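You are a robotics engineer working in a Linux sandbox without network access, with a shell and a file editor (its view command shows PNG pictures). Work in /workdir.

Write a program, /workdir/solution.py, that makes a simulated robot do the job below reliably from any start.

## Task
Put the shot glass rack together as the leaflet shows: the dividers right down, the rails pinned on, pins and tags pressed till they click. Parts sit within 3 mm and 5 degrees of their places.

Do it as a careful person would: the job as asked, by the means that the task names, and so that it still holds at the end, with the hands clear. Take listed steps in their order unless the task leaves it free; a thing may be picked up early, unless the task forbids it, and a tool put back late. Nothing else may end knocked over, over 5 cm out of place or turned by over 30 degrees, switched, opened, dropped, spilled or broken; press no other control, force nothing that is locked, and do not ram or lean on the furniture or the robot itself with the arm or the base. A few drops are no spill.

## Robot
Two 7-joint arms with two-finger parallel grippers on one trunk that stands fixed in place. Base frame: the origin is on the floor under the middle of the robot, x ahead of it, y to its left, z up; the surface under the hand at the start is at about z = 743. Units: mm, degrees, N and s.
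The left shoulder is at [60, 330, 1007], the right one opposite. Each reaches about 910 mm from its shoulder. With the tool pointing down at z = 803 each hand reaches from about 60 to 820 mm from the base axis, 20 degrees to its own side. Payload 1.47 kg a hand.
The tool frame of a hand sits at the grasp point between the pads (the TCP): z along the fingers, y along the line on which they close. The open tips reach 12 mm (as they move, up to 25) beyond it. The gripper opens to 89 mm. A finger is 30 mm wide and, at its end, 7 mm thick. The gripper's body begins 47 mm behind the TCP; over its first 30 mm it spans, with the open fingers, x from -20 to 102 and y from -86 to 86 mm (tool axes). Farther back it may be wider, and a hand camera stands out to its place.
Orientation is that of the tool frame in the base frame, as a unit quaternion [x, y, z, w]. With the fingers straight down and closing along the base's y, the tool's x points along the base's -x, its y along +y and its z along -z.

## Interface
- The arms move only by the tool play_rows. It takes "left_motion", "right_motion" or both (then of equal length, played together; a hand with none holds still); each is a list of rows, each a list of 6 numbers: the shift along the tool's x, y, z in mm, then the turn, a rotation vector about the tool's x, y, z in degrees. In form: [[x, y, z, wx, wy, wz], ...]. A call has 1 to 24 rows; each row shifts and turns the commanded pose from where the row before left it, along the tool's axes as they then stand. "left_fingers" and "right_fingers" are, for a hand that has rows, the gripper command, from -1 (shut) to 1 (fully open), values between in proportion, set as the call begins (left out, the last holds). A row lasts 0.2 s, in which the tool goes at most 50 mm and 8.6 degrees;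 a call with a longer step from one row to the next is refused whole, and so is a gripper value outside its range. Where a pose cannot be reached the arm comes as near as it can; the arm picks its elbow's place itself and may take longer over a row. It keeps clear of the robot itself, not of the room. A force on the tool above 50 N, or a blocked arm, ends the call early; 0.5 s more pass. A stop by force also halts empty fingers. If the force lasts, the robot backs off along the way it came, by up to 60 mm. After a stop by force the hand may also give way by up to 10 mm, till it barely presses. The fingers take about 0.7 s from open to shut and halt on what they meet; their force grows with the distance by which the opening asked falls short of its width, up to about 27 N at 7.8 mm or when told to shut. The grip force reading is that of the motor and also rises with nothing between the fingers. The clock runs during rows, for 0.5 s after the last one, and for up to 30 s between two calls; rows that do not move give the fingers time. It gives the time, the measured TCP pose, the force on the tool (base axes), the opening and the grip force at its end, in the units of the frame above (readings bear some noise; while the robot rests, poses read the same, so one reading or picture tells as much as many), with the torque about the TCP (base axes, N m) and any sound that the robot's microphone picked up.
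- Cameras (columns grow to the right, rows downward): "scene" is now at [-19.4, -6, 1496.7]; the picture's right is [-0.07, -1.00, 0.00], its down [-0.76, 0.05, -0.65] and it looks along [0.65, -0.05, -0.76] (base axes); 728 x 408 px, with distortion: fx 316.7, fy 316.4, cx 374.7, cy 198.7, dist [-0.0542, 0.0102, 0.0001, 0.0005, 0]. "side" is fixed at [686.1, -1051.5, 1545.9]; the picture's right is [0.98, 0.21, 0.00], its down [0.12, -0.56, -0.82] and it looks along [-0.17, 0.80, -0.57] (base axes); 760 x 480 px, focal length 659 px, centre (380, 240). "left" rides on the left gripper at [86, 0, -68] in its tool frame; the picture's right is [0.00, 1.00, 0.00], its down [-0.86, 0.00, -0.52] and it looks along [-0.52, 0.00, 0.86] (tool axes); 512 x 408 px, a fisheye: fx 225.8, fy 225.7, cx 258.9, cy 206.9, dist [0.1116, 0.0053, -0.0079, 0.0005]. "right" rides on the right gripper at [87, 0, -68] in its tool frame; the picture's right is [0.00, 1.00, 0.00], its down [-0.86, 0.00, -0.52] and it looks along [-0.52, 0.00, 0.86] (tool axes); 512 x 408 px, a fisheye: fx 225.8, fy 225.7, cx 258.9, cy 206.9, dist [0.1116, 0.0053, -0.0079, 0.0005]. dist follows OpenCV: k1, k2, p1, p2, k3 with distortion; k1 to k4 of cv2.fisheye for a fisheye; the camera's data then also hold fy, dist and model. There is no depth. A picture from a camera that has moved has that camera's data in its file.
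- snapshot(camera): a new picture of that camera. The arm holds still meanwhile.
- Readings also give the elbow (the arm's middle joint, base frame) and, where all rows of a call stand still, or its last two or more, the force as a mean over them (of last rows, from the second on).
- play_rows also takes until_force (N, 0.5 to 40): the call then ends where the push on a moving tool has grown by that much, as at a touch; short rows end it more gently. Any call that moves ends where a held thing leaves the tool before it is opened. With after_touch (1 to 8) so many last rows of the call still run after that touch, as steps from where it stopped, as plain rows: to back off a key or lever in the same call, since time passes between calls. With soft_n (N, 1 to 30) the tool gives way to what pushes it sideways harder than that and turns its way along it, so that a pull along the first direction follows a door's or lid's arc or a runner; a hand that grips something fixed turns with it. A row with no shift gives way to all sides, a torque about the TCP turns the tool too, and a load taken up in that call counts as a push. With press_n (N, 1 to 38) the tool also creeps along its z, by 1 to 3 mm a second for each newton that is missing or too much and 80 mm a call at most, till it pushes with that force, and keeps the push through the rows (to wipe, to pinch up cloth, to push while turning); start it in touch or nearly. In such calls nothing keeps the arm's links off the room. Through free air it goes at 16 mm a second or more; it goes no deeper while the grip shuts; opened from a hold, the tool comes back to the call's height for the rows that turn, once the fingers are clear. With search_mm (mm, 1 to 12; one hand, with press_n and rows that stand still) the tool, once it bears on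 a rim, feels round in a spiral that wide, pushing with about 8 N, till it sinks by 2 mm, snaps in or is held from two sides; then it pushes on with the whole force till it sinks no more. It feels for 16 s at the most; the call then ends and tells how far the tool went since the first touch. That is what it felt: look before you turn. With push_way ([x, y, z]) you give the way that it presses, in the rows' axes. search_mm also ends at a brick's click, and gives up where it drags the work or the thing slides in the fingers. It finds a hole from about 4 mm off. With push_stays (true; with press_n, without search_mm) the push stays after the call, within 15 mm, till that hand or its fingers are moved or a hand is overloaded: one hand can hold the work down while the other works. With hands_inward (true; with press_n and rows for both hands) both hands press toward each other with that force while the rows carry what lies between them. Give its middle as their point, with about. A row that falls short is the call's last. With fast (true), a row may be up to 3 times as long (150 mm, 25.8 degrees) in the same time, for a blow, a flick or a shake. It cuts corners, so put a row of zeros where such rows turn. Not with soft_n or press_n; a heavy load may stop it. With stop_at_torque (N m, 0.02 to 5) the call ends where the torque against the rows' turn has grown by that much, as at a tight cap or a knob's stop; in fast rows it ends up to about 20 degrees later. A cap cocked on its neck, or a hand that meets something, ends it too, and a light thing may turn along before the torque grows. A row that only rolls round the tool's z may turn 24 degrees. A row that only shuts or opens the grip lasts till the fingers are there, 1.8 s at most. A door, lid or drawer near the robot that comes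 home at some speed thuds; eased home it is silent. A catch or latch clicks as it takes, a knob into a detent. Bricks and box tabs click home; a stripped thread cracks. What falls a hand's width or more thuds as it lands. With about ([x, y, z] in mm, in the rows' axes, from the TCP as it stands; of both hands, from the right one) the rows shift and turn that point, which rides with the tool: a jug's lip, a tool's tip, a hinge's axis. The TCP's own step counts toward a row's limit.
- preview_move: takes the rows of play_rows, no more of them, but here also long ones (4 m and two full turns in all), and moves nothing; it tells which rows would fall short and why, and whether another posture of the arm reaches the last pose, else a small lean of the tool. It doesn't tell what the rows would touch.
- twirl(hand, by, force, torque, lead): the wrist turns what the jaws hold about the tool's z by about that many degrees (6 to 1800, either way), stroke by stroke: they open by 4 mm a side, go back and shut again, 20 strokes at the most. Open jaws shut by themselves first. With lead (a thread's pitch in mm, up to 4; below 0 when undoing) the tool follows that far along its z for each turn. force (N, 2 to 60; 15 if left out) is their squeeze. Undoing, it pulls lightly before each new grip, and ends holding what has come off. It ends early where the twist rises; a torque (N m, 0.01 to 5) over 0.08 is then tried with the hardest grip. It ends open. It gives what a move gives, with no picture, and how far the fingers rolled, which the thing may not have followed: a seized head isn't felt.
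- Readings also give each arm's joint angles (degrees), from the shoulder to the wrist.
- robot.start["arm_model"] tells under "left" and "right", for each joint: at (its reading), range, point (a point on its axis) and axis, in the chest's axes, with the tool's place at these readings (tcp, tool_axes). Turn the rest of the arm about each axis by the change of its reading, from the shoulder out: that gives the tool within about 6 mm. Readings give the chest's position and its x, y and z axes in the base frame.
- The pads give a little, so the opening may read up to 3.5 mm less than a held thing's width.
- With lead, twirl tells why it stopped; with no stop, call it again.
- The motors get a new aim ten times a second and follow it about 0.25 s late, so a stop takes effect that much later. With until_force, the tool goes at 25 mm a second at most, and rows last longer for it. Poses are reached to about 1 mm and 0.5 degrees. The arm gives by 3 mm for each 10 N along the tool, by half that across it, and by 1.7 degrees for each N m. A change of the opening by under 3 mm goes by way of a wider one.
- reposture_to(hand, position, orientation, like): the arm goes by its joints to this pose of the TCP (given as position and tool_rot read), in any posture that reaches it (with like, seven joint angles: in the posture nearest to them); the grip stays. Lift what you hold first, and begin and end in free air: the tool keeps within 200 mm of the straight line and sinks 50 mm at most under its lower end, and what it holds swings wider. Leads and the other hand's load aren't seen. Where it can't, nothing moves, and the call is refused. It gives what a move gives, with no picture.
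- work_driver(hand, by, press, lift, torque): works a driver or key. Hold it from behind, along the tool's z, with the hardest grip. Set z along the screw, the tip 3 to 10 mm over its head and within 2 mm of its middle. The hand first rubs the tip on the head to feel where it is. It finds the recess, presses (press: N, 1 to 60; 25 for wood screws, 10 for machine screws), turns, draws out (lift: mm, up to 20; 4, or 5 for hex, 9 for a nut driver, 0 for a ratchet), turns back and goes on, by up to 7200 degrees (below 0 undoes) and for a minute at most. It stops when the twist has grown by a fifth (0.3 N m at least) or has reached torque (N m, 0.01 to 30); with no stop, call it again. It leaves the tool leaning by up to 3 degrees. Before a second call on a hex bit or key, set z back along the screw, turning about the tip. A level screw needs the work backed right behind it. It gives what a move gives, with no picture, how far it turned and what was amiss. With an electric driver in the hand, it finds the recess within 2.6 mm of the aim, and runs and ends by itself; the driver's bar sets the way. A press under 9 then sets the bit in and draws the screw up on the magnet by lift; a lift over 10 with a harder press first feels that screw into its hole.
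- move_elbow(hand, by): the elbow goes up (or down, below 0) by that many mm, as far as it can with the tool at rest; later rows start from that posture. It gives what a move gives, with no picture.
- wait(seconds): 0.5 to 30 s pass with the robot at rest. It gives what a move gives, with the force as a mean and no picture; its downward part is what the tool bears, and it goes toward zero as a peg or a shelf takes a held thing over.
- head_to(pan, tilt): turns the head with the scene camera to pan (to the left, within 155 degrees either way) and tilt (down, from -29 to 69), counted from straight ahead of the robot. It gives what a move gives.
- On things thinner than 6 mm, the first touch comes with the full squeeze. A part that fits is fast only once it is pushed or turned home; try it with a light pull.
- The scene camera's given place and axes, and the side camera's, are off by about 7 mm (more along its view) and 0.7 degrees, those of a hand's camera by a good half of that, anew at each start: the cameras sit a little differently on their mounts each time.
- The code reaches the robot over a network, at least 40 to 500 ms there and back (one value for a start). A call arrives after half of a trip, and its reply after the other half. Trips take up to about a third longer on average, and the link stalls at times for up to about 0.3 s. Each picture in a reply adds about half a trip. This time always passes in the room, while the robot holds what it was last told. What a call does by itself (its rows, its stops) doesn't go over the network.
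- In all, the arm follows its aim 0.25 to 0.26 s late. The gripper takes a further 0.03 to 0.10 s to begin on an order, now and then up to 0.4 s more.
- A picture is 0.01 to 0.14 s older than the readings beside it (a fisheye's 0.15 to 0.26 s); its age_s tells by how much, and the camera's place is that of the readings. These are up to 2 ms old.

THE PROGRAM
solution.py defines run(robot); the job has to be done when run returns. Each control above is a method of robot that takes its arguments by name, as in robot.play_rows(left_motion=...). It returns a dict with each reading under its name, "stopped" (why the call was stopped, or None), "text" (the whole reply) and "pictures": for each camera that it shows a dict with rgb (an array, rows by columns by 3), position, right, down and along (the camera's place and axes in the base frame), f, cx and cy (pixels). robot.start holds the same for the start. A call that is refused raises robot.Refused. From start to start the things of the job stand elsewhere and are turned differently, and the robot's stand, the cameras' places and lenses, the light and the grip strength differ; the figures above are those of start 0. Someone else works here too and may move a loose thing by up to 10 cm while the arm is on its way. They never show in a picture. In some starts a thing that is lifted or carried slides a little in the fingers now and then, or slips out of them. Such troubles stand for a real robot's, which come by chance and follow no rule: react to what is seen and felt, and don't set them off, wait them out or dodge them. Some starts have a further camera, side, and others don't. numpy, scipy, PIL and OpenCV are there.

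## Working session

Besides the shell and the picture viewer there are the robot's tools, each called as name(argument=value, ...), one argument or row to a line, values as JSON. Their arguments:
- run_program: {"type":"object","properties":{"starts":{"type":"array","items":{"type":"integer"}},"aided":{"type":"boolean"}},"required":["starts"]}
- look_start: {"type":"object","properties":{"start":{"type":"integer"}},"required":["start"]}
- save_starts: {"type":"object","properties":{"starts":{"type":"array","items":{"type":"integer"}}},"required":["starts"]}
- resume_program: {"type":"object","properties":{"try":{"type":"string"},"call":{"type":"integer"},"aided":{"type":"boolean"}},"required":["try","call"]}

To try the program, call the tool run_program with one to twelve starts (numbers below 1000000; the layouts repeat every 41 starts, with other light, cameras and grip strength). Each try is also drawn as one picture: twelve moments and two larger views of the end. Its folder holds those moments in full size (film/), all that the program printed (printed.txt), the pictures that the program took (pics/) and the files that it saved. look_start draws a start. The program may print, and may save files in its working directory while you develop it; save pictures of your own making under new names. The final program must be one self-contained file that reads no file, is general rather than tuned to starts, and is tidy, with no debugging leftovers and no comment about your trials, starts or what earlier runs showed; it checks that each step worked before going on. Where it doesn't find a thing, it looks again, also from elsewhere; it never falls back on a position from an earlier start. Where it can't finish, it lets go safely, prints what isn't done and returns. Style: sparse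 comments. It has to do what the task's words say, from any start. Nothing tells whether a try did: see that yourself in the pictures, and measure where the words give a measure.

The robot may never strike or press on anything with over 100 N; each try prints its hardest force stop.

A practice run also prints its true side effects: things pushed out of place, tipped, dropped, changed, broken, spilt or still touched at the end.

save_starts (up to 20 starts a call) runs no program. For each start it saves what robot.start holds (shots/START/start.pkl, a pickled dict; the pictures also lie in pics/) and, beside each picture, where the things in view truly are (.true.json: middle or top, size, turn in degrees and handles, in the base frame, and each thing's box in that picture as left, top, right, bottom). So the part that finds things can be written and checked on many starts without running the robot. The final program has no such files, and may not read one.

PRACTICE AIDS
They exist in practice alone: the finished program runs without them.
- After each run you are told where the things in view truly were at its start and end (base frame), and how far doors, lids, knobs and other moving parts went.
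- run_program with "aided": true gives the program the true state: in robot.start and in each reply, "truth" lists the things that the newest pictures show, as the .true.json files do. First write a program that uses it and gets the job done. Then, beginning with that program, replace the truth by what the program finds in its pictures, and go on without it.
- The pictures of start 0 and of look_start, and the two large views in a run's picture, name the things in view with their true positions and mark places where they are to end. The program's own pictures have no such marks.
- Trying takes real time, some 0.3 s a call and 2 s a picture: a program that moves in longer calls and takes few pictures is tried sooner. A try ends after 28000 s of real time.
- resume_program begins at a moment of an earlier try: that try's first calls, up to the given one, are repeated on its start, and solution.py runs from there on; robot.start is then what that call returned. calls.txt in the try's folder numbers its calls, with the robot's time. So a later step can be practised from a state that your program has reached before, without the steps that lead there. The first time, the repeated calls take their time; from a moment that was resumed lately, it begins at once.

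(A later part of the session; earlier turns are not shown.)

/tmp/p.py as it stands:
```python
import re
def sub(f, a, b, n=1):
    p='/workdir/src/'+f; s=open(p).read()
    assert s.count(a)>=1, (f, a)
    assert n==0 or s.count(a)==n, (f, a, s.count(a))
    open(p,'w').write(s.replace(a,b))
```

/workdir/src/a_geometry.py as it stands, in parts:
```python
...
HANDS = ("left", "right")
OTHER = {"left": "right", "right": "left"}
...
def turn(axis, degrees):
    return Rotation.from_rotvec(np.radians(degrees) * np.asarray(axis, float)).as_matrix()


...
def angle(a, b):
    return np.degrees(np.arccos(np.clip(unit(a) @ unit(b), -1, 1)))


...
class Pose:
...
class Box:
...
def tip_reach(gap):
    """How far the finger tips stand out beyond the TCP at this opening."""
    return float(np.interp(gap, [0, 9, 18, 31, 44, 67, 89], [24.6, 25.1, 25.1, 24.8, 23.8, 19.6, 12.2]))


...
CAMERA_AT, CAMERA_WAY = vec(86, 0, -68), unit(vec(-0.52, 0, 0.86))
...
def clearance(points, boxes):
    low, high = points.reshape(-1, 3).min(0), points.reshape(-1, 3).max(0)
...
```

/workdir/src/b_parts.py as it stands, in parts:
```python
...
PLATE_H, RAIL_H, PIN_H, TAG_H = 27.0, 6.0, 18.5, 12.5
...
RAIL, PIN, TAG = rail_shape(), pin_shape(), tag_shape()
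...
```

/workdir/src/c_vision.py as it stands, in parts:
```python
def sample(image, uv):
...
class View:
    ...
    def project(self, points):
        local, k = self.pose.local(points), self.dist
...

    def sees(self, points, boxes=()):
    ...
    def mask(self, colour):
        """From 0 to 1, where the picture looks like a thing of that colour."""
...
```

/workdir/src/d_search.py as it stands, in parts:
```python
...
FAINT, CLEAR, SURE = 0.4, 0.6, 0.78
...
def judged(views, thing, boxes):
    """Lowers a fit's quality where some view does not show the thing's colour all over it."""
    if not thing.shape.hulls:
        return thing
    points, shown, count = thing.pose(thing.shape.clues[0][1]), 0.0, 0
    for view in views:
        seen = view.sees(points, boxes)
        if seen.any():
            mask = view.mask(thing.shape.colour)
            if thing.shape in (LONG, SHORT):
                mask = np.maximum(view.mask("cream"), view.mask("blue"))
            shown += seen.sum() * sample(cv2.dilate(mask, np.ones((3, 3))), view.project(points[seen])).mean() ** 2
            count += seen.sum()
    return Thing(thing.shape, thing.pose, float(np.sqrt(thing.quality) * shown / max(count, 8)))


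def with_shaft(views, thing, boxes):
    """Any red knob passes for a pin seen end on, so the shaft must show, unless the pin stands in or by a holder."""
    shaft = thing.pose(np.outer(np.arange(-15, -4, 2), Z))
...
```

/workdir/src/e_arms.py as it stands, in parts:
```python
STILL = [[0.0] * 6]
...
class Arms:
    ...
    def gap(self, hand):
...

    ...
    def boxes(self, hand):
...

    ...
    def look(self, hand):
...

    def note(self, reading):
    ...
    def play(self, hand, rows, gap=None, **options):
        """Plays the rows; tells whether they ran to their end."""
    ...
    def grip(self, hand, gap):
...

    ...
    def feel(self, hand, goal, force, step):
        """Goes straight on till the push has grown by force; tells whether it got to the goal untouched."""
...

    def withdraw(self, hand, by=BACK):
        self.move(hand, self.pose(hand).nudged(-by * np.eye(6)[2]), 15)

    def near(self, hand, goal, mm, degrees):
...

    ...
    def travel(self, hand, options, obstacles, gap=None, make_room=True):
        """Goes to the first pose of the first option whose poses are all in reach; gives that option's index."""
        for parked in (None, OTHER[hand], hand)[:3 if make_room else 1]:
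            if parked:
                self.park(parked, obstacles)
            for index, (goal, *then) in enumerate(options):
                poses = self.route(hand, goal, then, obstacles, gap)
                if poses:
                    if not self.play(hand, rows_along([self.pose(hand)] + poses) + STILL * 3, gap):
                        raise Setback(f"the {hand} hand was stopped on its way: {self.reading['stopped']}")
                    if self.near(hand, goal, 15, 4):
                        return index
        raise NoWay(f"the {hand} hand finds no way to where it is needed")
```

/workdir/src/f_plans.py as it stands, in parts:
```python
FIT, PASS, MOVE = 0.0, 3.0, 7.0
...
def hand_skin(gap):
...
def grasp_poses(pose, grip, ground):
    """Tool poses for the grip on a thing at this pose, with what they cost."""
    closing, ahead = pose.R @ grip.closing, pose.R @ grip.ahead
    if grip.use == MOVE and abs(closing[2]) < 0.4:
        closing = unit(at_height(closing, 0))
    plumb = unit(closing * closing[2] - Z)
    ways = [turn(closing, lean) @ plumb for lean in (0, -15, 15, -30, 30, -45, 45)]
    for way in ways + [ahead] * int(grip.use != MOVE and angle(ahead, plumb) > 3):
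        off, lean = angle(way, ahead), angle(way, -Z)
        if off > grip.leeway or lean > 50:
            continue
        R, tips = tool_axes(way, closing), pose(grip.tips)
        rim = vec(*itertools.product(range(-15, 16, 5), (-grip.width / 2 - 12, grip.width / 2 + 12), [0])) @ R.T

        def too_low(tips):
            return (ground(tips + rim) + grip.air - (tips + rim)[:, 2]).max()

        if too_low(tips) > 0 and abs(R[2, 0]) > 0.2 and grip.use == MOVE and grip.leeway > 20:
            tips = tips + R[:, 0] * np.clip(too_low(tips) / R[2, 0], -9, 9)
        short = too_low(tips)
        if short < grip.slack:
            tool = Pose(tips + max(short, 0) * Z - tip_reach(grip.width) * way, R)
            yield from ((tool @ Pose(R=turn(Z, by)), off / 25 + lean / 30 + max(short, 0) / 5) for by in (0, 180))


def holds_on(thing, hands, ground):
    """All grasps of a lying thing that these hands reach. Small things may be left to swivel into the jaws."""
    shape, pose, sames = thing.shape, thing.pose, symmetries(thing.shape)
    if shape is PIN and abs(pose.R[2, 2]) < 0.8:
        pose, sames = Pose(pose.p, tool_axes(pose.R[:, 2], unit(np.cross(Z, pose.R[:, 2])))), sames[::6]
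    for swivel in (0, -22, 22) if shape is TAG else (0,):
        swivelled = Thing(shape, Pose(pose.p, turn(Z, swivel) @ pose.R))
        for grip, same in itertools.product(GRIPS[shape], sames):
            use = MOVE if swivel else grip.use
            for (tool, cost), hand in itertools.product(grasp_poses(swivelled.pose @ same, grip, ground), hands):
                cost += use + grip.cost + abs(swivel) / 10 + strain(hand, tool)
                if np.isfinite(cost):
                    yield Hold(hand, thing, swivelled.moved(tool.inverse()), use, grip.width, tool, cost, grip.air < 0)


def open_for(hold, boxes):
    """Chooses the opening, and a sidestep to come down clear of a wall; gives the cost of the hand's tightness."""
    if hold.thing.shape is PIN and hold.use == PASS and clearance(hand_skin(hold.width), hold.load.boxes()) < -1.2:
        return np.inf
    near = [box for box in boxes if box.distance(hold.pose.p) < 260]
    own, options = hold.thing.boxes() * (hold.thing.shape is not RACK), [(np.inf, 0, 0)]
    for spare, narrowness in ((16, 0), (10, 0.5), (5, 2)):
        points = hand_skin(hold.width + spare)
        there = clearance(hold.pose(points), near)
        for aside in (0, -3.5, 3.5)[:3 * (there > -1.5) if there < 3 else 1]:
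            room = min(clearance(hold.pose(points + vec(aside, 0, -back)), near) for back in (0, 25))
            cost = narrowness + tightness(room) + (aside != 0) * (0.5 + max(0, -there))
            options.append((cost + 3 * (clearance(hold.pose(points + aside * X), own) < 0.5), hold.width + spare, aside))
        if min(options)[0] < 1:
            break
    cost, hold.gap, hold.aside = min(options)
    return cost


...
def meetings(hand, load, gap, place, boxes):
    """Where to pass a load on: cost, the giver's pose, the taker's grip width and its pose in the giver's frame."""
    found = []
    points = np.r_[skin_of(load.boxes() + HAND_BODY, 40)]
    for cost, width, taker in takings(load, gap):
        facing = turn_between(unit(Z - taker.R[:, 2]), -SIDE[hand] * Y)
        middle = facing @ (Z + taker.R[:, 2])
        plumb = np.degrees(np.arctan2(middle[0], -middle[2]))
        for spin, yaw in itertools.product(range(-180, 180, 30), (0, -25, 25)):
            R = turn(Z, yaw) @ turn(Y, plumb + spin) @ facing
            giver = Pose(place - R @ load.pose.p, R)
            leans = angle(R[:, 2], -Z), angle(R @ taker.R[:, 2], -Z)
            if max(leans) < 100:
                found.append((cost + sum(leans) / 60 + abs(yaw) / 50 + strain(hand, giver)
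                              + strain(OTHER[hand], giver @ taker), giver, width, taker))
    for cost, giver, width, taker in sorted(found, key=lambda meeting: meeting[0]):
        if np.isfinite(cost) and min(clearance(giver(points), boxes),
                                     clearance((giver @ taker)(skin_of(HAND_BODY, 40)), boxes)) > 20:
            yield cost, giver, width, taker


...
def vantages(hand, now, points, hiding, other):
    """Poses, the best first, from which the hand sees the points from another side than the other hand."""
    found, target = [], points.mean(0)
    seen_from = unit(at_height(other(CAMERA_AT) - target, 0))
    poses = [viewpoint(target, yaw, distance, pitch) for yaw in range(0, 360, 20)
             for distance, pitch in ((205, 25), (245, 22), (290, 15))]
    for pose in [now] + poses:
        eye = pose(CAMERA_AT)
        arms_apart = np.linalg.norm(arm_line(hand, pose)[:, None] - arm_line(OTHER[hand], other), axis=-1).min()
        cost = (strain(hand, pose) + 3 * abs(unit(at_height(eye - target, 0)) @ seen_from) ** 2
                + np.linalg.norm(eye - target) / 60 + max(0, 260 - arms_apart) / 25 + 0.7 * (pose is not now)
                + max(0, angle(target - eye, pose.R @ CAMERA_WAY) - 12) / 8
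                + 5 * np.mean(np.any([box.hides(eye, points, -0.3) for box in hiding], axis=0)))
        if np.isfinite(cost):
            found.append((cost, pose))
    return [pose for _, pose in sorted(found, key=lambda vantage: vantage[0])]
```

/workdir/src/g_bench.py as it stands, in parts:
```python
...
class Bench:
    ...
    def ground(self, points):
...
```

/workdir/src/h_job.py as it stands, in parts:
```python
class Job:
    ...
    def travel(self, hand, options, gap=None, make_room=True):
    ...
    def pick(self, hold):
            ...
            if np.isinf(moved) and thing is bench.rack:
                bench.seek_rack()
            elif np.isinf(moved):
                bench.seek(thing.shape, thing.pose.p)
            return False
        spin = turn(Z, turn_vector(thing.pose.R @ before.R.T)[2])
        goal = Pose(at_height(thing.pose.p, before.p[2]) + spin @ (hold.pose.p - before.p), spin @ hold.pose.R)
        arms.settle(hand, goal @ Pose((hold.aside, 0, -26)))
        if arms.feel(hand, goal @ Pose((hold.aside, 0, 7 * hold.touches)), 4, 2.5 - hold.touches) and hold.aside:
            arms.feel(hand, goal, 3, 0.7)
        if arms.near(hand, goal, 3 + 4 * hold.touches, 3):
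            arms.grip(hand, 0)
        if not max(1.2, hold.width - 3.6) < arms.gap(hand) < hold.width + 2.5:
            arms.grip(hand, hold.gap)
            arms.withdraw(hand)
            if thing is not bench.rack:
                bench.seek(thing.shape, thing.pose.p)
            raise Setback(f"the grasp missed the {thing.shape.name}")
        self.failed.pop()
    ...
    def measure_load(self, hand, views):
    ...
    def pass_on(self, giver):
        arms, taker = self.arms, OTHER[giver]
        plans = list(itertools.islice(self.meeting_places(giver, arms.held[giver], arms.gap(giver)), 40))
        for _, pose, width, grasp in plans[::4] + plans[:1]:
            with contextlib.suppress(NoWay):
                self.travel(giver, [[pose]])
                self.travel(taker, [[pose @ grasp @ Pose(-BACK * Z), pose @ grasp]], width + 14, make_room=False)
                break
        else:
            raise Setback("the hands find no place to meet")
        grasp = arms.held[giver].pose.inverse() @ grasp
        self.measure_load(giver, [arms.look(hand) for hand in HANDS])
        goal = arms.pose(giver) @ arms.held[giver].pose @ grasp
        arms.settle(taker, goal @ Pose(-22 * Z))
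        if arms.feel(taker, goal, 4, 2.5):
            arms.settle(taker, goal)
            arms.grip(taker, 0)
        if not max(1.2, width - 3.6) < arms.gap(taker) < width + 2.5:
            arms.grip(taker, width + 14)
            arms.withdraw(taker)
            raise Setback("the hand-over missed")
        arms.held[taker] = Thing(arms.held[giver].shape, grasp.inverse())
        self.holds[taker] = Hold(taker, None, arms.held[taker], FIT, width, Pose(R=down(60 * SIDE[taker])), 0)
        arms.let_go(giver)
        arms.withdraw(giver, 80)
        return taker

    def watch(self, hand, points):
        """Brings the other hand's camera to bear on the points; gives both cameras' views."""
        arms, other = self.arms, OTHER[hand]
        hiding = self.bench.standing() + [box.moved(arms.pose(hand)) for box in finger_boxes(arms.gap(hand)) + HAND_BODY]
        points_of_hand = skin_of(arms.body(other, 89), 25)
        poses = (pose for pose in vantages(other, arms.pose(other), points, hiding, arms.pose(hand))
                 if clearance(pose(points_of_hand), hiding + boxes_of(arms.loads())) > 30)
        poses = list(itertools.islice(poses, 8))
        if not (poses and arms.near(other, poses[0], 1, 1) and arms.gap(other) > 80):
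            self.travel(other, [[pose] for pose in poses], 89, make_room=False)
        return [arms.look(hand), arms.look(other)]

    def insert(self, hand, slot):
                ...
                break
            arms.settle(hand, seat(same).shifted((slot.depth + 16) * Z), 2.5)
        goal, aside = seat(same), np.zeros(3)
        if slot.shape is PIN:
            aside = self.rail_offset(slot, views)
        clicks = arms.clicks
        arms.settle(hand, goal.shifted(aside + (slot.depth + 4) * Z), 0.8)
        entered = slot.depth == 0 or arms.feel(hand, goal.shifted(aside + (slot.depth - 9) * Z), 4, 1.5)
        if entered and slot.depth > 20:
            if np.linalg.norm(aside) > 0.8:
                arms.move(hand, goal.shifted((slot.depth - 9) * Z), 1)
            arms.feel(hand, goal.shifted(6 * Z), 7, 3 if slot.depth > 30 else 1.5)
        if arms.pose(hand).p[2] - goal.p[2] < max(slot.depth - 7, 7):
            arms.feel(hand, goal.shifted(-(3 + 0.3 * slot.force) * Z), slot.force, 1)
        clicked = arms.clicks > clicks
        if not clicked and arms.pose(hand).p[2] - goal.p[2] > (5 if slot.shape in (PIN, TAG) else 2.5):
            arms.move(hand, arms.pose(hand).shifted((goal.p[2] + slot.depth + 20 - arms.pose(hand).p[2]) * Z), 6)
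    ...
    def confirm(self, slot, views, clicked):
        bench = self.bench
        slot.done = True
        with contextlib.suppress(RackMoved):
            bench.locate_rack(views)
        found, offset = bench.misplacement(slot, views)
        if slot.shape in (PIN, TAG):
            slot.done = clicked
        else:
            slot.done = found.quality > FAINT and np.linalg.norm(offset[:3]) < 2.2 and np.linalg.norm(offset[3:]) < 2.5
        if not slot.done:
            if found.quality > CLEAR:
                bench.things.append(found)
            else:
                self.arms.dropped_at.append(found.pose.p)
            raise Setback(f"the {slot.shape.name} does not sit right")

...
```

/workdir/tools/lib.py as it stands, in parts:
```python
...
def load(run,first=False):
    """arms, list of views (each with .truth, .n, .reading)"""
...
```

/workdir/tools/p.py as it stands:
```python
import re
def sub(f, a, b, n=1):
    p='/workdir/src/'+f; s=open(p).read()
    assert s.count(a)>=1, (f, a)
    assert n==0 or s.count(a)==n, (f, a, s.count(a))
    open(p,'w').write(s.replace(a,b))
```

View /workdir/view/a.png

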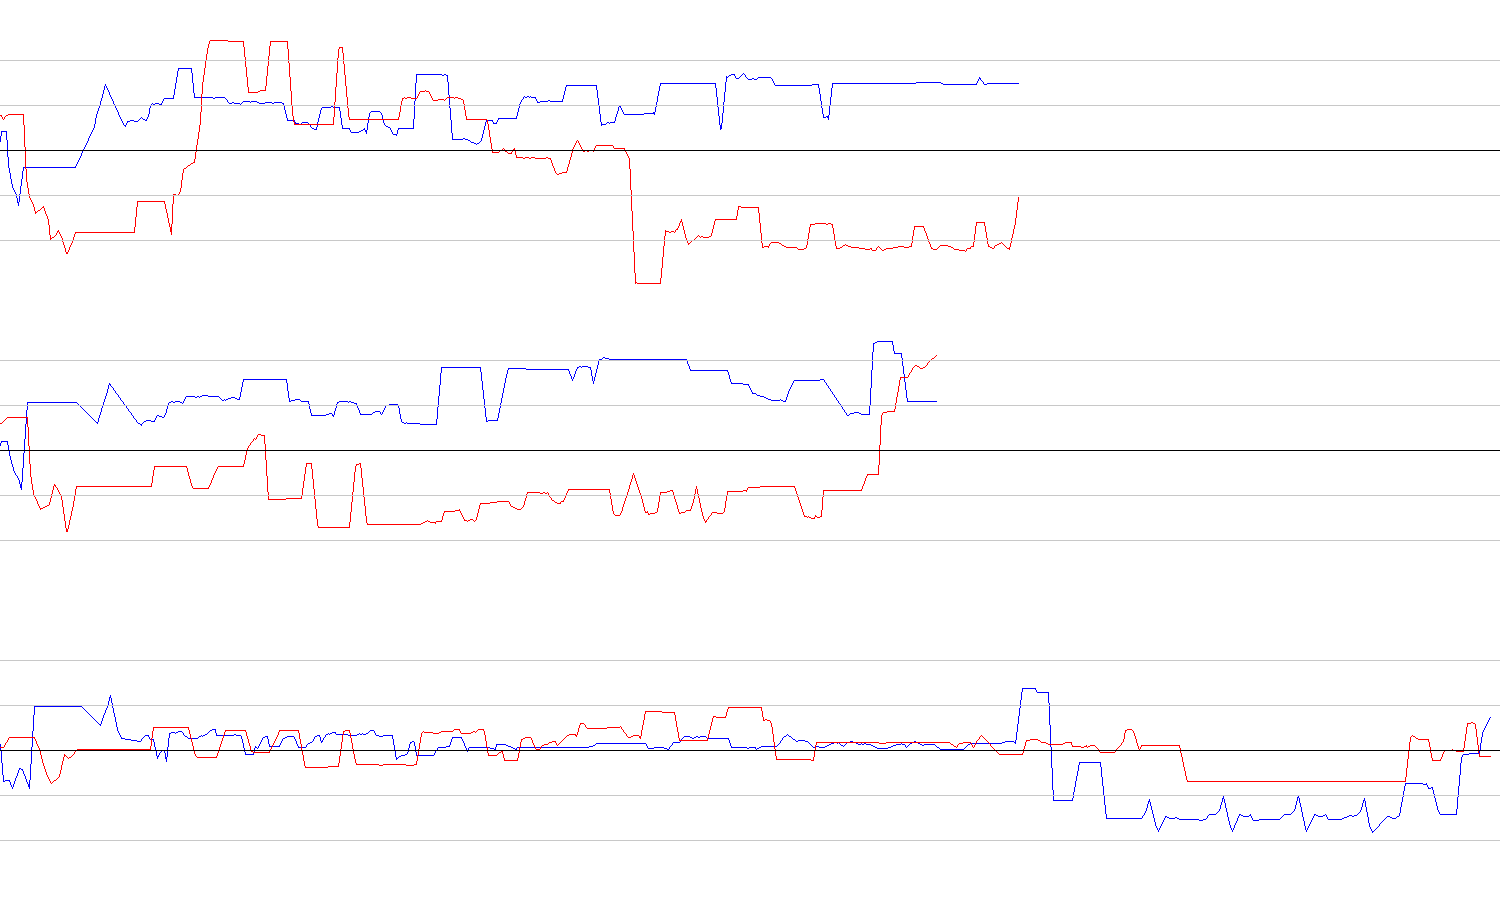

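```bash
cd /workdir && cat > /tmp/e1.py <<'E'
exec(open('/tmp/p.py').read())
sub('d_search.py', '''            count += seen.sum()
''', '''            count += seen.sum()
    if thing.shape is PIN:
        beyond, head = thing.pose([(0, 0, -3 - PIN_H)]), Box(thing.boxes()[0].pose, (12, 12, 9))
        shown *= 1 - 0.4 * max(sample(view.mask("red"), view.project(beyond))[0] * view.sees(beyond, [*boxes, head])[0]
                               for view in views)
''')
sub('e_arms.py', '''        for parked in (None, OTHER[hand], hand)[:3 if make_room else 1]:
''', '''        if self.reading[hand + "_elbow"][2] < 1150:
            with contextlib.suppress(self.robot.Refused):
                self.note(self.robot.move_elbow(hand=hand, by=200))
        for parked in (None, OTHER[hand], hand)[:3 if make_room else 1]:
''')
sub('e_arms.py', '''    def withdraw(self''', '''    def grope(self, hand, force):
        """Feels round on a rim till the load sinks in, and pushes it on."""
        self.play(hand, STILL * 2, press_n=force, search_mm=3.5, push_way=(-Z @ self.pose(hand).R).tolist())

    def withdraw(self''')
sub('f_plans.py', '''            yield from ((tool @ Pose(R=turn(Z, by)), off / 25 + lean / 30 + max(short, 0) / 5) for by in (0, 180))''',
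'''            cost = off / 25 + lean / 30 + max(short, 0) / 5
            yield from ((tool @ Pose(R=turn(Z, by)), cost, short > -1) for by in (0, 180))''')
sub('f_plans.py', '''for (tool, cost), hand in''', '''for (tool, cost, touches), hand in''')
sub('f_plans.py', '''tool, cost, grip.air < 0)''', '''tool, cost, touches)''')
sub('f_plans.py', '''with what they cost."""''', '''what they cost, and whether the tips go down to the ground."""''')
sub('f_plans.py', '''    if hold.thing.shape is PIN and hold.use == PASS and clearance(hand_skin(hold.width), hold.load.boxes()) < -1.2:
        return np.inf
''', '''    if hold.thing.shape is PIN and hold.use == PASS:
        x, _, z = hold.load.pose(np.outer(np.arange(-13, 7), Z)).T
        between_pads = (np.abs(x) < 14) & (z < tip_reach(hold.width) - 1.5)
        if between_pads.sum() < 6 or clearance(hand_skin(hold.width), hold.load.boxes()) < -1.2:
            return np.inf
''')
sub('f_plans.py', '''            giver = Pose(place - R @ load.pose.p, R)
            leans = angle(R[:, 2], -Z), angle(R @ taker.R[:, 2], -Z)
''', '''            leans = angle(R[:, 2], -Z), angle(R @ taker.R[:, 2], -Z)
            giver = Pose(place - R @ load.pose.p + 2.8 * max(0, max(leans) - 45) * Z, R)
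''')
sub('f_plans.py', '''             for distance, pitch in ((205, 25), (245, 22), (290, 15))]
    for pose in [now] + poses:''', '''             for distance, pitch in ((215, 25), (245, 32), (270, 20))]
    for pose in [now] * int(angle(target - now(CAMERA_AT), now.R @ CAMERA_WAY) < 35) + poses:''')
sub('h_job.py', '''        if not (poses and arms.near(other, poses[0], 1, 1) and arms.gap(other) > 80):
            self.travel(other, [[pose] for pose in poses], 89, make_room=False)
        return [arms.look(hand), arms.look(other)]''', '''        if not (poses and arms.near(other, poses[0], 1, 1) and arms.gap(other) > 80):
            with contextlib.suppress(NoWay):
                self.travel(other, [[pose] for pose in poses], 89, make_room=False)
        return [arms.look(hand), arms.look(other)]''')
sub('h_job.py', '''        arms.withdraw(giver, 80)
        return taker''', '''        arms.withdraw(giver, 80)
        self.measure_load(taker, [arms.look(hand) for hand in HANDS])
        return taker''')
sub('h_job.py', '''        if entered and slot.depth > 20:''', '''        if not entered and slot.shape is not PIN and arms.pose(hand).p[2] - goal.p[2] < slot.depth + 2.5:
            arms.grope(hand, 9)
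        if entered and slot.depth > 20:''')
sub('h_job.py', '''            slot.done = found.quality > FAINT and np.linalg.norm(offset[:3]) < 2.2 and np.linalg.norm(offset[3:]) < 2.5''',
'''            slot.done = found.quality > FAINT and (np.abs(offset) < (3.5, 3.5, 2, 3, 2, 2)).all()''')
sub('h_job.py', '''        if arms.feel(hand, goal @ Pose((hold.aside, 0, 7 * hold.touches)), 4, 2.5 - hold.touches) and hold.aside:
            arms.feel(hand, goal, 3, 0.7)
        if arms.near(hand, goal, 3 + 4 * hold.touches, 3):''', '''        deeper = hold.touches * (3.5 + tip_reach(hold.width) - tip_reach(hold.gap))
        if hold.aside and arms.feel(hand, goal @ Pose((hold.aside, 0, -1)), 4, 2.5):
            arms.feel(hand, goal @ Pose(-Z), 3, 0.7)
        if arms.feel(hand, goal @ Pose(-5 * Z), 4, 2.5) if not hold.aside else arms.near(hand, goal, 3, 3):
            arms.feel(hand, goal @ Pose(deeper * Z), 4, 1.2)
        if arms.near(hand, goal, 3 + deeper, 3):''')
E
python3 /tmp/e1.py; sed -n '/def pick/,/return True/p' src/h_job.py
```

```text
    def pick(self, hold):
        """Takes the thing up; gives False if it had moved, so that the grasp needs planning anew."""
        arms, bench, hand, thing = self.arms, self.bench, hold.hand, hold.thing
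        self.failed.append(hold.pose)
        self.travel(hand, [[hold.pose @ Pose(-BACK * Z), hold.pose]], hold.gap)
        before = thing.pose
        moved = bench.recheck(thing, arms.look(hand))
        if moved > 5:
            self.failed.pop()
            if np.isinf(moved) and thing is bench.rack:
                bench.seek_rack()
            elif np.isinf(moved):
                bench.seek(thing.shape, thing.pose.p)
            return False
        spin = turn(Z, turn_vector(thing.pose.R @ before.R.T)[2])
        goal = Pose(at_height(thing.pose.p, before.p[2]) + spin @ (hold.pose.p - before.p), spin @ hold.pose.R)
        arms.settle(hand, goal @ Pose((hold.aside, 0, -26)))
        deeper = hold.touches * (3.5 + tip_reach(hold.width) - tip_reach(hold.gap))
        if hold.aside and arms.feel(hand, goal @ Pose((hold.aside, 0, -1)), 4, 2.5):
            arms.feel(hand, goal @ Pose(-Z), 3, 0.7)
        if arms.feel(hand, goal @ Pose(-5 * Z), 4, 2.5) if not hold.aside else arms.near(hand, goal, 3, 3):
            arms.feel(hand, goal @ Pose(deeper * Z), 4, 1.2)
        if arms.near(hand, goal, 3 + deeper, 3):
            arms.grip(hand, 0)
        if not max(1.2, hold.width - 3.6) < arms.gap(hand) < hold.width + 2.5:
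            arms.grip(hand, hold.gap)
            arms.withdraw(hand)
            if thing is not bench.rack:
                bench.seek(thing.shape, thing.pose.p)
            raise Setback(f"the grasp missed the {thing.shape.name}")
        self.failed.pop()
        bench.things.remove(thing)
        short = arms.pose(hand).local(goal.p) * vec(1, 0, 1)
        arms.held[hand], self.holds[hand] = hold.load.moved(Pose(short)), hold
        arms.move(hand, arms.pose(hand).shifted(30 * Z), 8)
        if thing is not bench.rack:
            arms.withdraw(hand, 35)
        return True
```

```bash
cd /workdir && wc -l src/*.py tools/*.py && cat src/h_job.py
```

```text
   185 src/a_geometry.py
   155 src/b_parts.py
   204 src/c_vision.py
   257 src/d_search.py
   246 src/e_arms.py
   206 src/f_plans.py
   180 src/g_bench.py
   344 src/h_job.py
    45 tools/base.py
    22 tools/cam0.py
    47 tools/debug.py
    20 tools/exp_survey.py
    56 tools/hooks.py
    90 tools/lib.py
    16 tools/mosaic.py
     6 tools/p.py
    22 tools/t_load.py
    27 tools/t_plan.py
    25 tools/t_search.py
    15 tools/tile.py
     8 tools/truth.py
  2176 total


class Job:
    def __init__(self, robot):
        self.arms = Arms(robot)
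        self.bench = Bench(self.arms)
        self.holds = {}
        self.failed = []
        self.work_place = None

    def travel(self, hand, options, gap=None, make_room=True):
        return self.arms.travel(hand, options, self.bench.obstacles(), gap, make_room)

    def meeting_places(self, hand, load, gap):
        for z in (865, 910):
            yield from meetings(hand, load, gap, vec(self.bench.mat.pose.p[0] - 90, 0, z), self.bench.obstacles())

    def choose(self, things, hands, further):
        """The best grasp of any of the things; further tells what a grasp will cost later on."""
        holds = [hold for thing in things for hold in holds_on(thing, hands, self.bench.ground)]
        for hold in holds:
            hold.cost += 10 * max(0, SURE - hold.thing.quality) + np.linalg.norm(hold.pose.p - shoulder(hold.hand)) / 200
            hold.cost += 2.5 * sum(np.linalg.norm(pose.offset_to(hold.pose)) < 14 for pose in self.failed)
        standing = {thing: self.bench.standing(thing) for thing in things}
        best, least = None, np.inf
        for hold in sorted(holds, key=lambda hold: hold.cost):
            for addition in (lambda: open_for(hold, standing[hold.thing]), lambda: further(hold)):
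                if hold.cost < least:
                    hold.cost += addition()
            if hold.cost < least:
                best, least = hold, hold.cost
        if best is None:
            raise Setback(f"there is no way to grasp the {things[0].shape.name}")
        return best

    def pick(self, hold):
        """Takes the thing up; gives False if it had moved, so that the grasp needs planning anew."""
        arms, bench, hand, thing = self.arms, self.bench, hold.hand, hold.thing
        self.failed.append(hold.pose)
        self.travel(hand, [[hold.pose @ Pose(-BACK * Z), hold.pose]], hold.gap)
        before = thing.pose
        moved = bench.recheck(thing, arms.look(hand))
        if moved > 5:
            self.failed.pop()
            if np.isinf(moved) and thing is bench.rack:
                bench.seek_rack()
            elif np.isinf(moved):
                bench.seek(thing.shape, thing.pose.p)
            return False
        spin = turn(Z, turn_vector(thing.pose.R @ before.R.T)[2])
        goal = Pose(at_height(thing.pose.p, before.p[2]) + spin @ (hold.pose.p - before.p), spin @ hold.pose.R)
        arms.settle(hand, goal @ Pose((hold.aside, 0, -26)))
        deeper = hold.touches * (3.5 + tip_reach(hold.width) - tip_reach(hold.gap))
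        if hold.aside and arms.feel(hand, goal @ Pose((hold.aside, 0, -1)), 4, 2.5):
            arms.feel(hand, goal @ Pose(-Z), 3, 0.7)
        if arms.feel(hand, goal @ Pose(-5 * Z), 4, 2.5) if not hold.aside else arms.near(hand, goal, 3, 3):
            arms.feel(hand, goal @ Pose(deeper * Z), 4, 1.2)
        if arms.near(hand, goal, 3 + deeper, 3):
            arms.grip(hand, 0)
        if not max(1.2, hold.width - 3.6) < arms.gap(hand) < hold.width + 2.5:
            arms.grip(hand, hold.gap)
            arms.withdraw(hand)
            if thing is not bench.rack:
                bench.seek(thing.shape, thing.pose.p)
            raise Setback(f"the grasp missed the {thing.shape.name}")
        self.failed.pop()
        bench.things.remove(thing)
        short = arms.pose(hand).local(goal.p) * vec(1, 0, 1)
        arms.held[hand], self.holds[hand] = hold.load.moved(Pose(short)), hold
        arms.move(hand, arms.pose(hand).shifted(30 * Z), 8)
        if thing is not bench.rack:
            arms.withdraw(hand, 35)
        return True

    def fetch(self, shape, hands, further, things=None):
        for _ in range(4):
            if not self.bench.loose(shape):
                self.bench.hunt(shape)
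            known = [thing for thing in things or () if thing in self.bench.things]
            hold = self.choose(known or self.bench.loose(shape), hands, further)
            if self.pick(hold):
                return hold.hand
        raise Setback(f"the {shape.name} is not where it was seen")

    def put_down(self, hand, tools):
        """Lowers the load till it rests, at the first of these tool poses that is in reach."""
        arms = self.arms
        tool = tools[self.travel(hand, [[tool.shifted(35 * Z), tool] for tool in tools])]
        if arms.feel(hand, tool.shifted(8 * Z), 4, 4):
            arms.feel(hand, tool.shifted(-14 * Z), 4, 1.5)
        thing = arms.held[hand].moved(arms.pose(hand))
        arms.let_go(hand)
        arms.withdraw(hand, 70)
        return thing

    def lay_aside(self, hand):
        bench, load, options = self.bench, self.arms.held[hand], []
        boxes = bench.standing() + (Thing(RACK, self.work_place).boxes() if self.work_place else [])
        points = np.r_[skin_of(load.boxes(), 15), skin_of(finger_boxes(40), 25)]
        for x, y, yaw in itertools.product(range(-270, 60, 30), range(-330, 331, 30), (0, 90)):
            R = turn(Z, yaw * SIDE[hand]) @ self.holds[hand].pose.R
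            tool = Pose(bench.mat.pose((x, y, 0)) - R @ load.pose.p, R)
            corners = tool(load.pose(load.shape.corners))
            tool = tool.shifted((bench.ground(corners) - corners[:, 2]).max() * Z)
            on_edge = abs(x + MAT_X) < np.ptp(corners[:, 0]) / 2 + 30
            cost = strain(hand, tool) + np.hypot(x + 70, y - 40 * SIDE[hand]) / 100 + 3 * on_edge
            if np.isfinite(cost) and corners[:, 0].min() > 300:
                options.append((cost + (50 - min(clearance(tool(points), boxes), 50)) / 3, tool))
        thing = self.put_down(hand, [tool for _, tool in sorted(options, key=lambda option: option[0])[:4]])
        bench.seek(thing.shape, thing.pose.p)

    def carry_rack(self):
        """Stands the rack in front of the mat, its long walls across."""
        arms, bench, rack = self.arms, self.bench, self.bench.rack
        parts = [thing for thing in bench.things if thing is not rack]

        def in_the_way(place):
            room = [Box(place, (RACK_L + 35, RACK_W + 15, 200))]
            return [thing for thing in parts if clearance(skin_of(thing.boxes(), 10), room) < 0]

        places = [flat((bench.mat.pose.p[0] - MAT_X - RACK_W - 12, y, BENCH_Z), 90) for y in (0, 25, -25, 50, -50)]
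        self.work_place = min(places, key=lambda place: len(in_the_way(place)))
        for thing in in_the_way(self.work_place):
            self.lay_aside(self.fetch(thing.shape, HANDS, lambda hold: MOVE - hold.use, [thing]))
        for thing in bench.loose(LONG):
            if not arms.loads() and clearance(skin_of(thing.boxes(), 10), rack.boxes()) < 6:
                arms.park(self.fetch(LONG, ["left"], lambda hold: 0, [thing]), bench.obstacles())

        def set_down(load):
            turned = 180 * (self.work_place.R[:, 0] @ rack.pose.R[:, 0] < 0)
            return self.work_place @ Pose(R=turn(Z, turned)) @ load.pose.inverse()

        hand = self.fetch(RACK, [hand for hand in HANDS if not arms.held[hand]],
                          lambda hold: strain(hold.hand, set_down(hold.load)) + 5 * (hold.pose.R[2, 2] > -0.99))
        try:
            pose = self.put_down(hand, [set_down(arms.held[hand])]).pose
            rack.pose = flat(at_height(pose.p, BENCH_Z), pose.yaw)
        finally:
            bench.things.append(rack)

    def measure_load(self, hand, views):
        arms, load = self.arms, self.arms.held[hand]
        tool = arms.pose(hand)
        spread = {PIN: (2, 0.6, 1.5, 5, 5, 1), TAG: (2, 0.6, 1.5, 1, 3, 1)}.get(load.shape, (6, 0.8, 2, 1.5, 2, 0.8))
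        hiding = self.bench.standing() + [JAW_SHADOW.moved(tool)] * (7 < arms.gap(hand) < 12)
        found = refit(views, load.moved(tool), hiding, spread, tool @ Pose(18 * Z), SURE)
        if found.quality < 0.5:
            raise Setback(f"the {load.shape.name} in the {hand} hand is not clear")
        arms.held[hand] = found.moved(tool.inverse())

    def pass_on(self, giver):
        arms, taker = self.arms, OTHER[giver]
        plans = list(itertools.islice(self.meeting_places(giver, arms.held[giver], arms.gap(giver)), 40))
        for _, pose, width, grasp in plans[::4] + plans[:1]:
            with contextlib.suppress(NoWay):
                self.travel(giver, [[pose]])
                self.travel(taker, [[pose @ grasp @ Pose(-BACK * Z), pose @ grasp]], width + 14, make_room=False)
                break
        else:
            raise Setback("the hands find no place to meet")
        grasp = arms.held[giver].pose.inverse() @ grasp
        self.measure_load(giver, [arms.look(hand) for hand in HANDS])
        goal = arms.pose(giver) @ arms.held[giver].pose @ grasp
        arms.settle(taker, goal @ Pose(-22 * Z))
        if arms.feel(taker, goal, 4, 2.5):
            arms.settle(taker, goal)
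            arms.grip(taker, 0)
        if not max(1.2, width - 3.6) < arms.gap(taker) < width + 2.5:
            arms.grip(taker, width + 14)
            arms.withdraw(taker)
            raise Setback("the hand-over missed")
        arms.held[taker] = Thing(arms.held[giver].shape, grasp.inverse())
        self.holds[taker] = Hold(taker, None, arms.held[taker], FIT, width, Pose(R=down(60 * SIDE[taker])), 0)
        arms.let_go(giver)
        arms.withdraw(giver, 80)
        self.measure_load(taker, [arms.look(hand) for hand in HANDS])
        return taker

    def watch(self, hand, points):
        """Brings the other hand's camera to bear on the points; gives both cameras' views."""
        arms, other = self.arms, OTHER[hand]
        hiding = self.bench.standing() + [box.moved(arms.pose(hand)) for box in finger_boxes(arms.gap(hand)) + HAND_BODY]
        points_of_hand = skin_of(arms.body(other, 89), 25)
        poses = (pose for pose in vantages(other, arms.pose(other), points, hiding, arms.pose(hand))
                 if clearance(pose(points_of_hand), hiding + boxes_of(arms.loads())) > 30)
        poses = list(itertools.islice(poses, 8))
        if not (poses and arms.near(other, poses[0], 1, 1) and arms.gap(other) > 80):
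            with contextlib.suppress(NoWay):
                self.travel(other, [[pose] for pose in poses], 89, make_room=False)
        return [arms.look(hand), arms.look(other)]

    def insert(self, hand, slot):
        arms, bench = self.arms, self.bench

        def seat(same):
            return bench.placed(slot).pose @ same @ arms.held[hand].pose.inverse()

        ways = [same for _, same in seats(hand, arms.held[hand], bench.placed(slot).pose, arms.gap(hand) + 14, bench.standing())]
        same = ways[self.travel(hand, [[seat(same).shifted((slot.depth + 24) * Z), seat(same)] for same in ways[:4]])]
        for _ in range(2):
            expected = seat(same)
            part = arms.held[hand].moved(arms.pose(hand))
            views = self.watch(hand, np.r_[part.pose(slot.shape.clues[0][1][::5]), bench.placed(slot).pose([(0, 0, 30)])])
            bench.locate_rack(views)
            self.measure_load(hand, views)
            if np.linalg.norm(expected.offset_to(seat(same))) < 6:
                break
            arms.settle(hand, seat(same).shifted((slot.depth + 16) * Z), 2.5)
        goal, aside = seat(same), np.zeros(3)
        if slot.shape is PIN:
            aside = self.rail_offset(slot, views)
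        clicks = arms.clicks
        arms.settle(hand, goal.shifted(aside + (slot.depth + 4) * Z), 0.8)
        entered = slot.depth == 0 or arms.feel(hand, goal.shifted(aside + (slot.depth - 9) * Z), 4, 1.5)
        if not entered and slot.shape is not PIN and arms.pose(hand).p[2] - goal.p[2] < slot.depth + 2.5:
            arms.grope(hand, 9)
        if entered and slot.depth > 20:
            if np.linalg.norm(aside) > 0.8:
                arms.move(hand, goal.shifted((slot.depth - 9) * Z), 1)
            arms.feel(hand, goal.shifted(6 * Z), 7, 3 if slot.depth > 30 else 1.5)
        if arms.pose(hand).p[2] - goal.p[2] < max(slot.depth - 7, 7):
            arms.feel(hand, goal.shifted(-(3 + 0.3 * slot.force) * Z), slot.force, 1)
        clicked = arms.clicks > clicks
        if not clicked and arms.pose(hand).p[2] - goal.p[2] > (5 if slot.shape in (PIN, TAG) else 2.5):
            arms.move(hand, arms.pose(hand).shifted((goal.p[2] + slot.depth + 20 - arms.pose(hand).p[2]) * Z), 6)
            raise Setback(f"the {slot.shape.name} did not go in")
        arms.let_go(hand)
        arms.withdraw(hand)
        if slot.shape in (PIN, TAG) and not clicked:
            clicked = self.press(hand, slot)
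        self.confirm(slot, [arms.look(hand), arms.look(OTHER[hand])], clicked)

    def rail_offset(self, slot, views):
        """How far the rail's hole lies beside the post's."""
        rail = next(other for other in self.bench.slots if other.shape is RAIL and other.pose.p[1] == slot.pose.p[1])
        found, _ = self.bench.misplacement(rail, views)
        offset = at_height(found.pose((slot.pose.p[0], 0, 0)) - self.bench.placed(slot).pose.p, 0)
        if found.quality < CLEAR or np.linalg.norm(offset) > 12:
            raise Setback("the rail is not in its place")
        return offset

    def press(self, hand, slot):
        """Presses a part home with shut fingers; tells whether it clicked."""
        arms, clicks = self.arms, self.arms.clicks
        top = self.bench.placed(slot).pose(slot.shape.corners[:, 2].max() * Z)
        tool = Pose(top + tip_reach(0) * Z, down(lean_and_yaw(arms.pose(hand).R)[1]))
        arms.grip(hand, 0)
        arms.settle(hand, tool.shifted(14 * Z))
        arms.feel(hand, tool.shifted(-(2 + 0.5 * slot.force) * Z), 1.6 * slot.force, 1)
        arms.withdraw(hand)
        return arms.clicks > clicks

    def confirm(self, slot, views, clicked):
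        bench = self.bench
        slot.done = True
        with contextlib.suppress(RackMoved):
            bench.locate_rack(views)
        found, offset = bench.misplacement(slot, views)
        if slot.shape in (PIN, TAG):
            slot.done = clicked
        else:
            slot.done = found.quality > FAINT and (np.abs(offset) < (3.5, 3.5, 2, 3, 2, 2)).all()
        if not slot.done:
            if found.quality > CLEAR:
                bench.things.append(found)
            else:
                self.arms.dropped_at.append(found.pose.p)
            raise Setback(f"the {slot.shape.name} does not sit right")

    def cost_to_fit(self, hold, slot):
        """What is still to do after this grasp; one that leads nowhere serves to move the part."""
        bench, ways = self.bench, []
        if hold.use == FIT:
            ways = seats(hold.hand, hold.load, bench.placed(slot).pose, hold.width + 14, bench.standing(hold.thing))
        if hold.use == PASS:
            ways = list(itertools.islice(self.meeting_places(hold.hand, hold.load, hold.width), 1))
        if ways:
            return ways[0][0] / 2
        cost, hold.use = MOVE - hold.use, MOVE
        return cost

    def fill(self, slot):
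        arms = self.arms
        for hand in HANDS:
            if arms.held[hand] and arms.held[hand].shape is not slot.shape:
                self.lay_aside(hand)
        hand = next((hand for hand in HANDS if arms.held[hand]), None)
        strays = [thing for thing in self.bench.loose(slot.shape) if np.linalg.norm(thing.pose.p - self.bench.rack.pose.p) < 165]
        hand = hand or self.fetch(slot.shape, HANDS, lambda hold: self.cost_to_fit(hold, slot), strays)
        if self.holds[hand].use == MOVE:
            self.lay_aside(hand)
            return
        if self.holds[hand].use == PASS:
            hand = self.pass_on(hand)
        self.insert(hand, slot)

    def attempt(self, step, done, tries):
        """Repeats a step till done() holds; a load that fails twice running is laid down and taken anew."""
        arms, failures = self.arms, 0
        for _ in range(tries):
            if done():
                return
            try:
                if failures >= 2:
                    failures = 0
                    for hand in HANDS:
                        if arms.held[hand] and arms.held[hand].shape is not RACK:
                            self.lay_aside(hand)
                try:
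                    step()
                except RackMoved:
                    self.bench.seek_rack()
            except (Setback, arms.robot.Refused) as trouble:
                print(f"Trying again: {trouble}.")
                failures = failures + 1 if arms.loads() else 0
        if not done():
            raise Unfinished("a step keeps failing")

    def work(self):
        bench = self.bench
        self.attempt(bench.survey_rack, lambda: bench.mat is not None, 4)
        bench.survey_parts()
        self.attempt(self.carry_rack, lambda: self.work_place and np.linalg.norm(bench.rack.pose.p - self.work_place.p) < 30, 5)
        for slot in bench.slots:
            self.attempt(lambda: self.fill(slot), lambda: slot.done, 9)

    def finish(self):
        for hand in HANDS:
            with contextlib.suppress(Setback, self.arms.robot.Refused):
                if self.arms.held[hand]:
                    self.lay_aside(hand)
            with contextlib.suppress(Setback, self.arms.robot.Refused):
                self.arms.park(hand, self.bench.obstacles())


def run(robot):
    job = Job(robot)
    try:
        job.work()
        print("The rack is together.")
    except Unfinished as trouble:
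        missing = collections.Counter(slot.shape.name for slot in job.bench.slots if not slot.done)
        print(f"Not finished, {trouble}. Not fitted: " + ", ".join(f"{count} x {name}" for name, count in missing.items()))
    job.finish()
```

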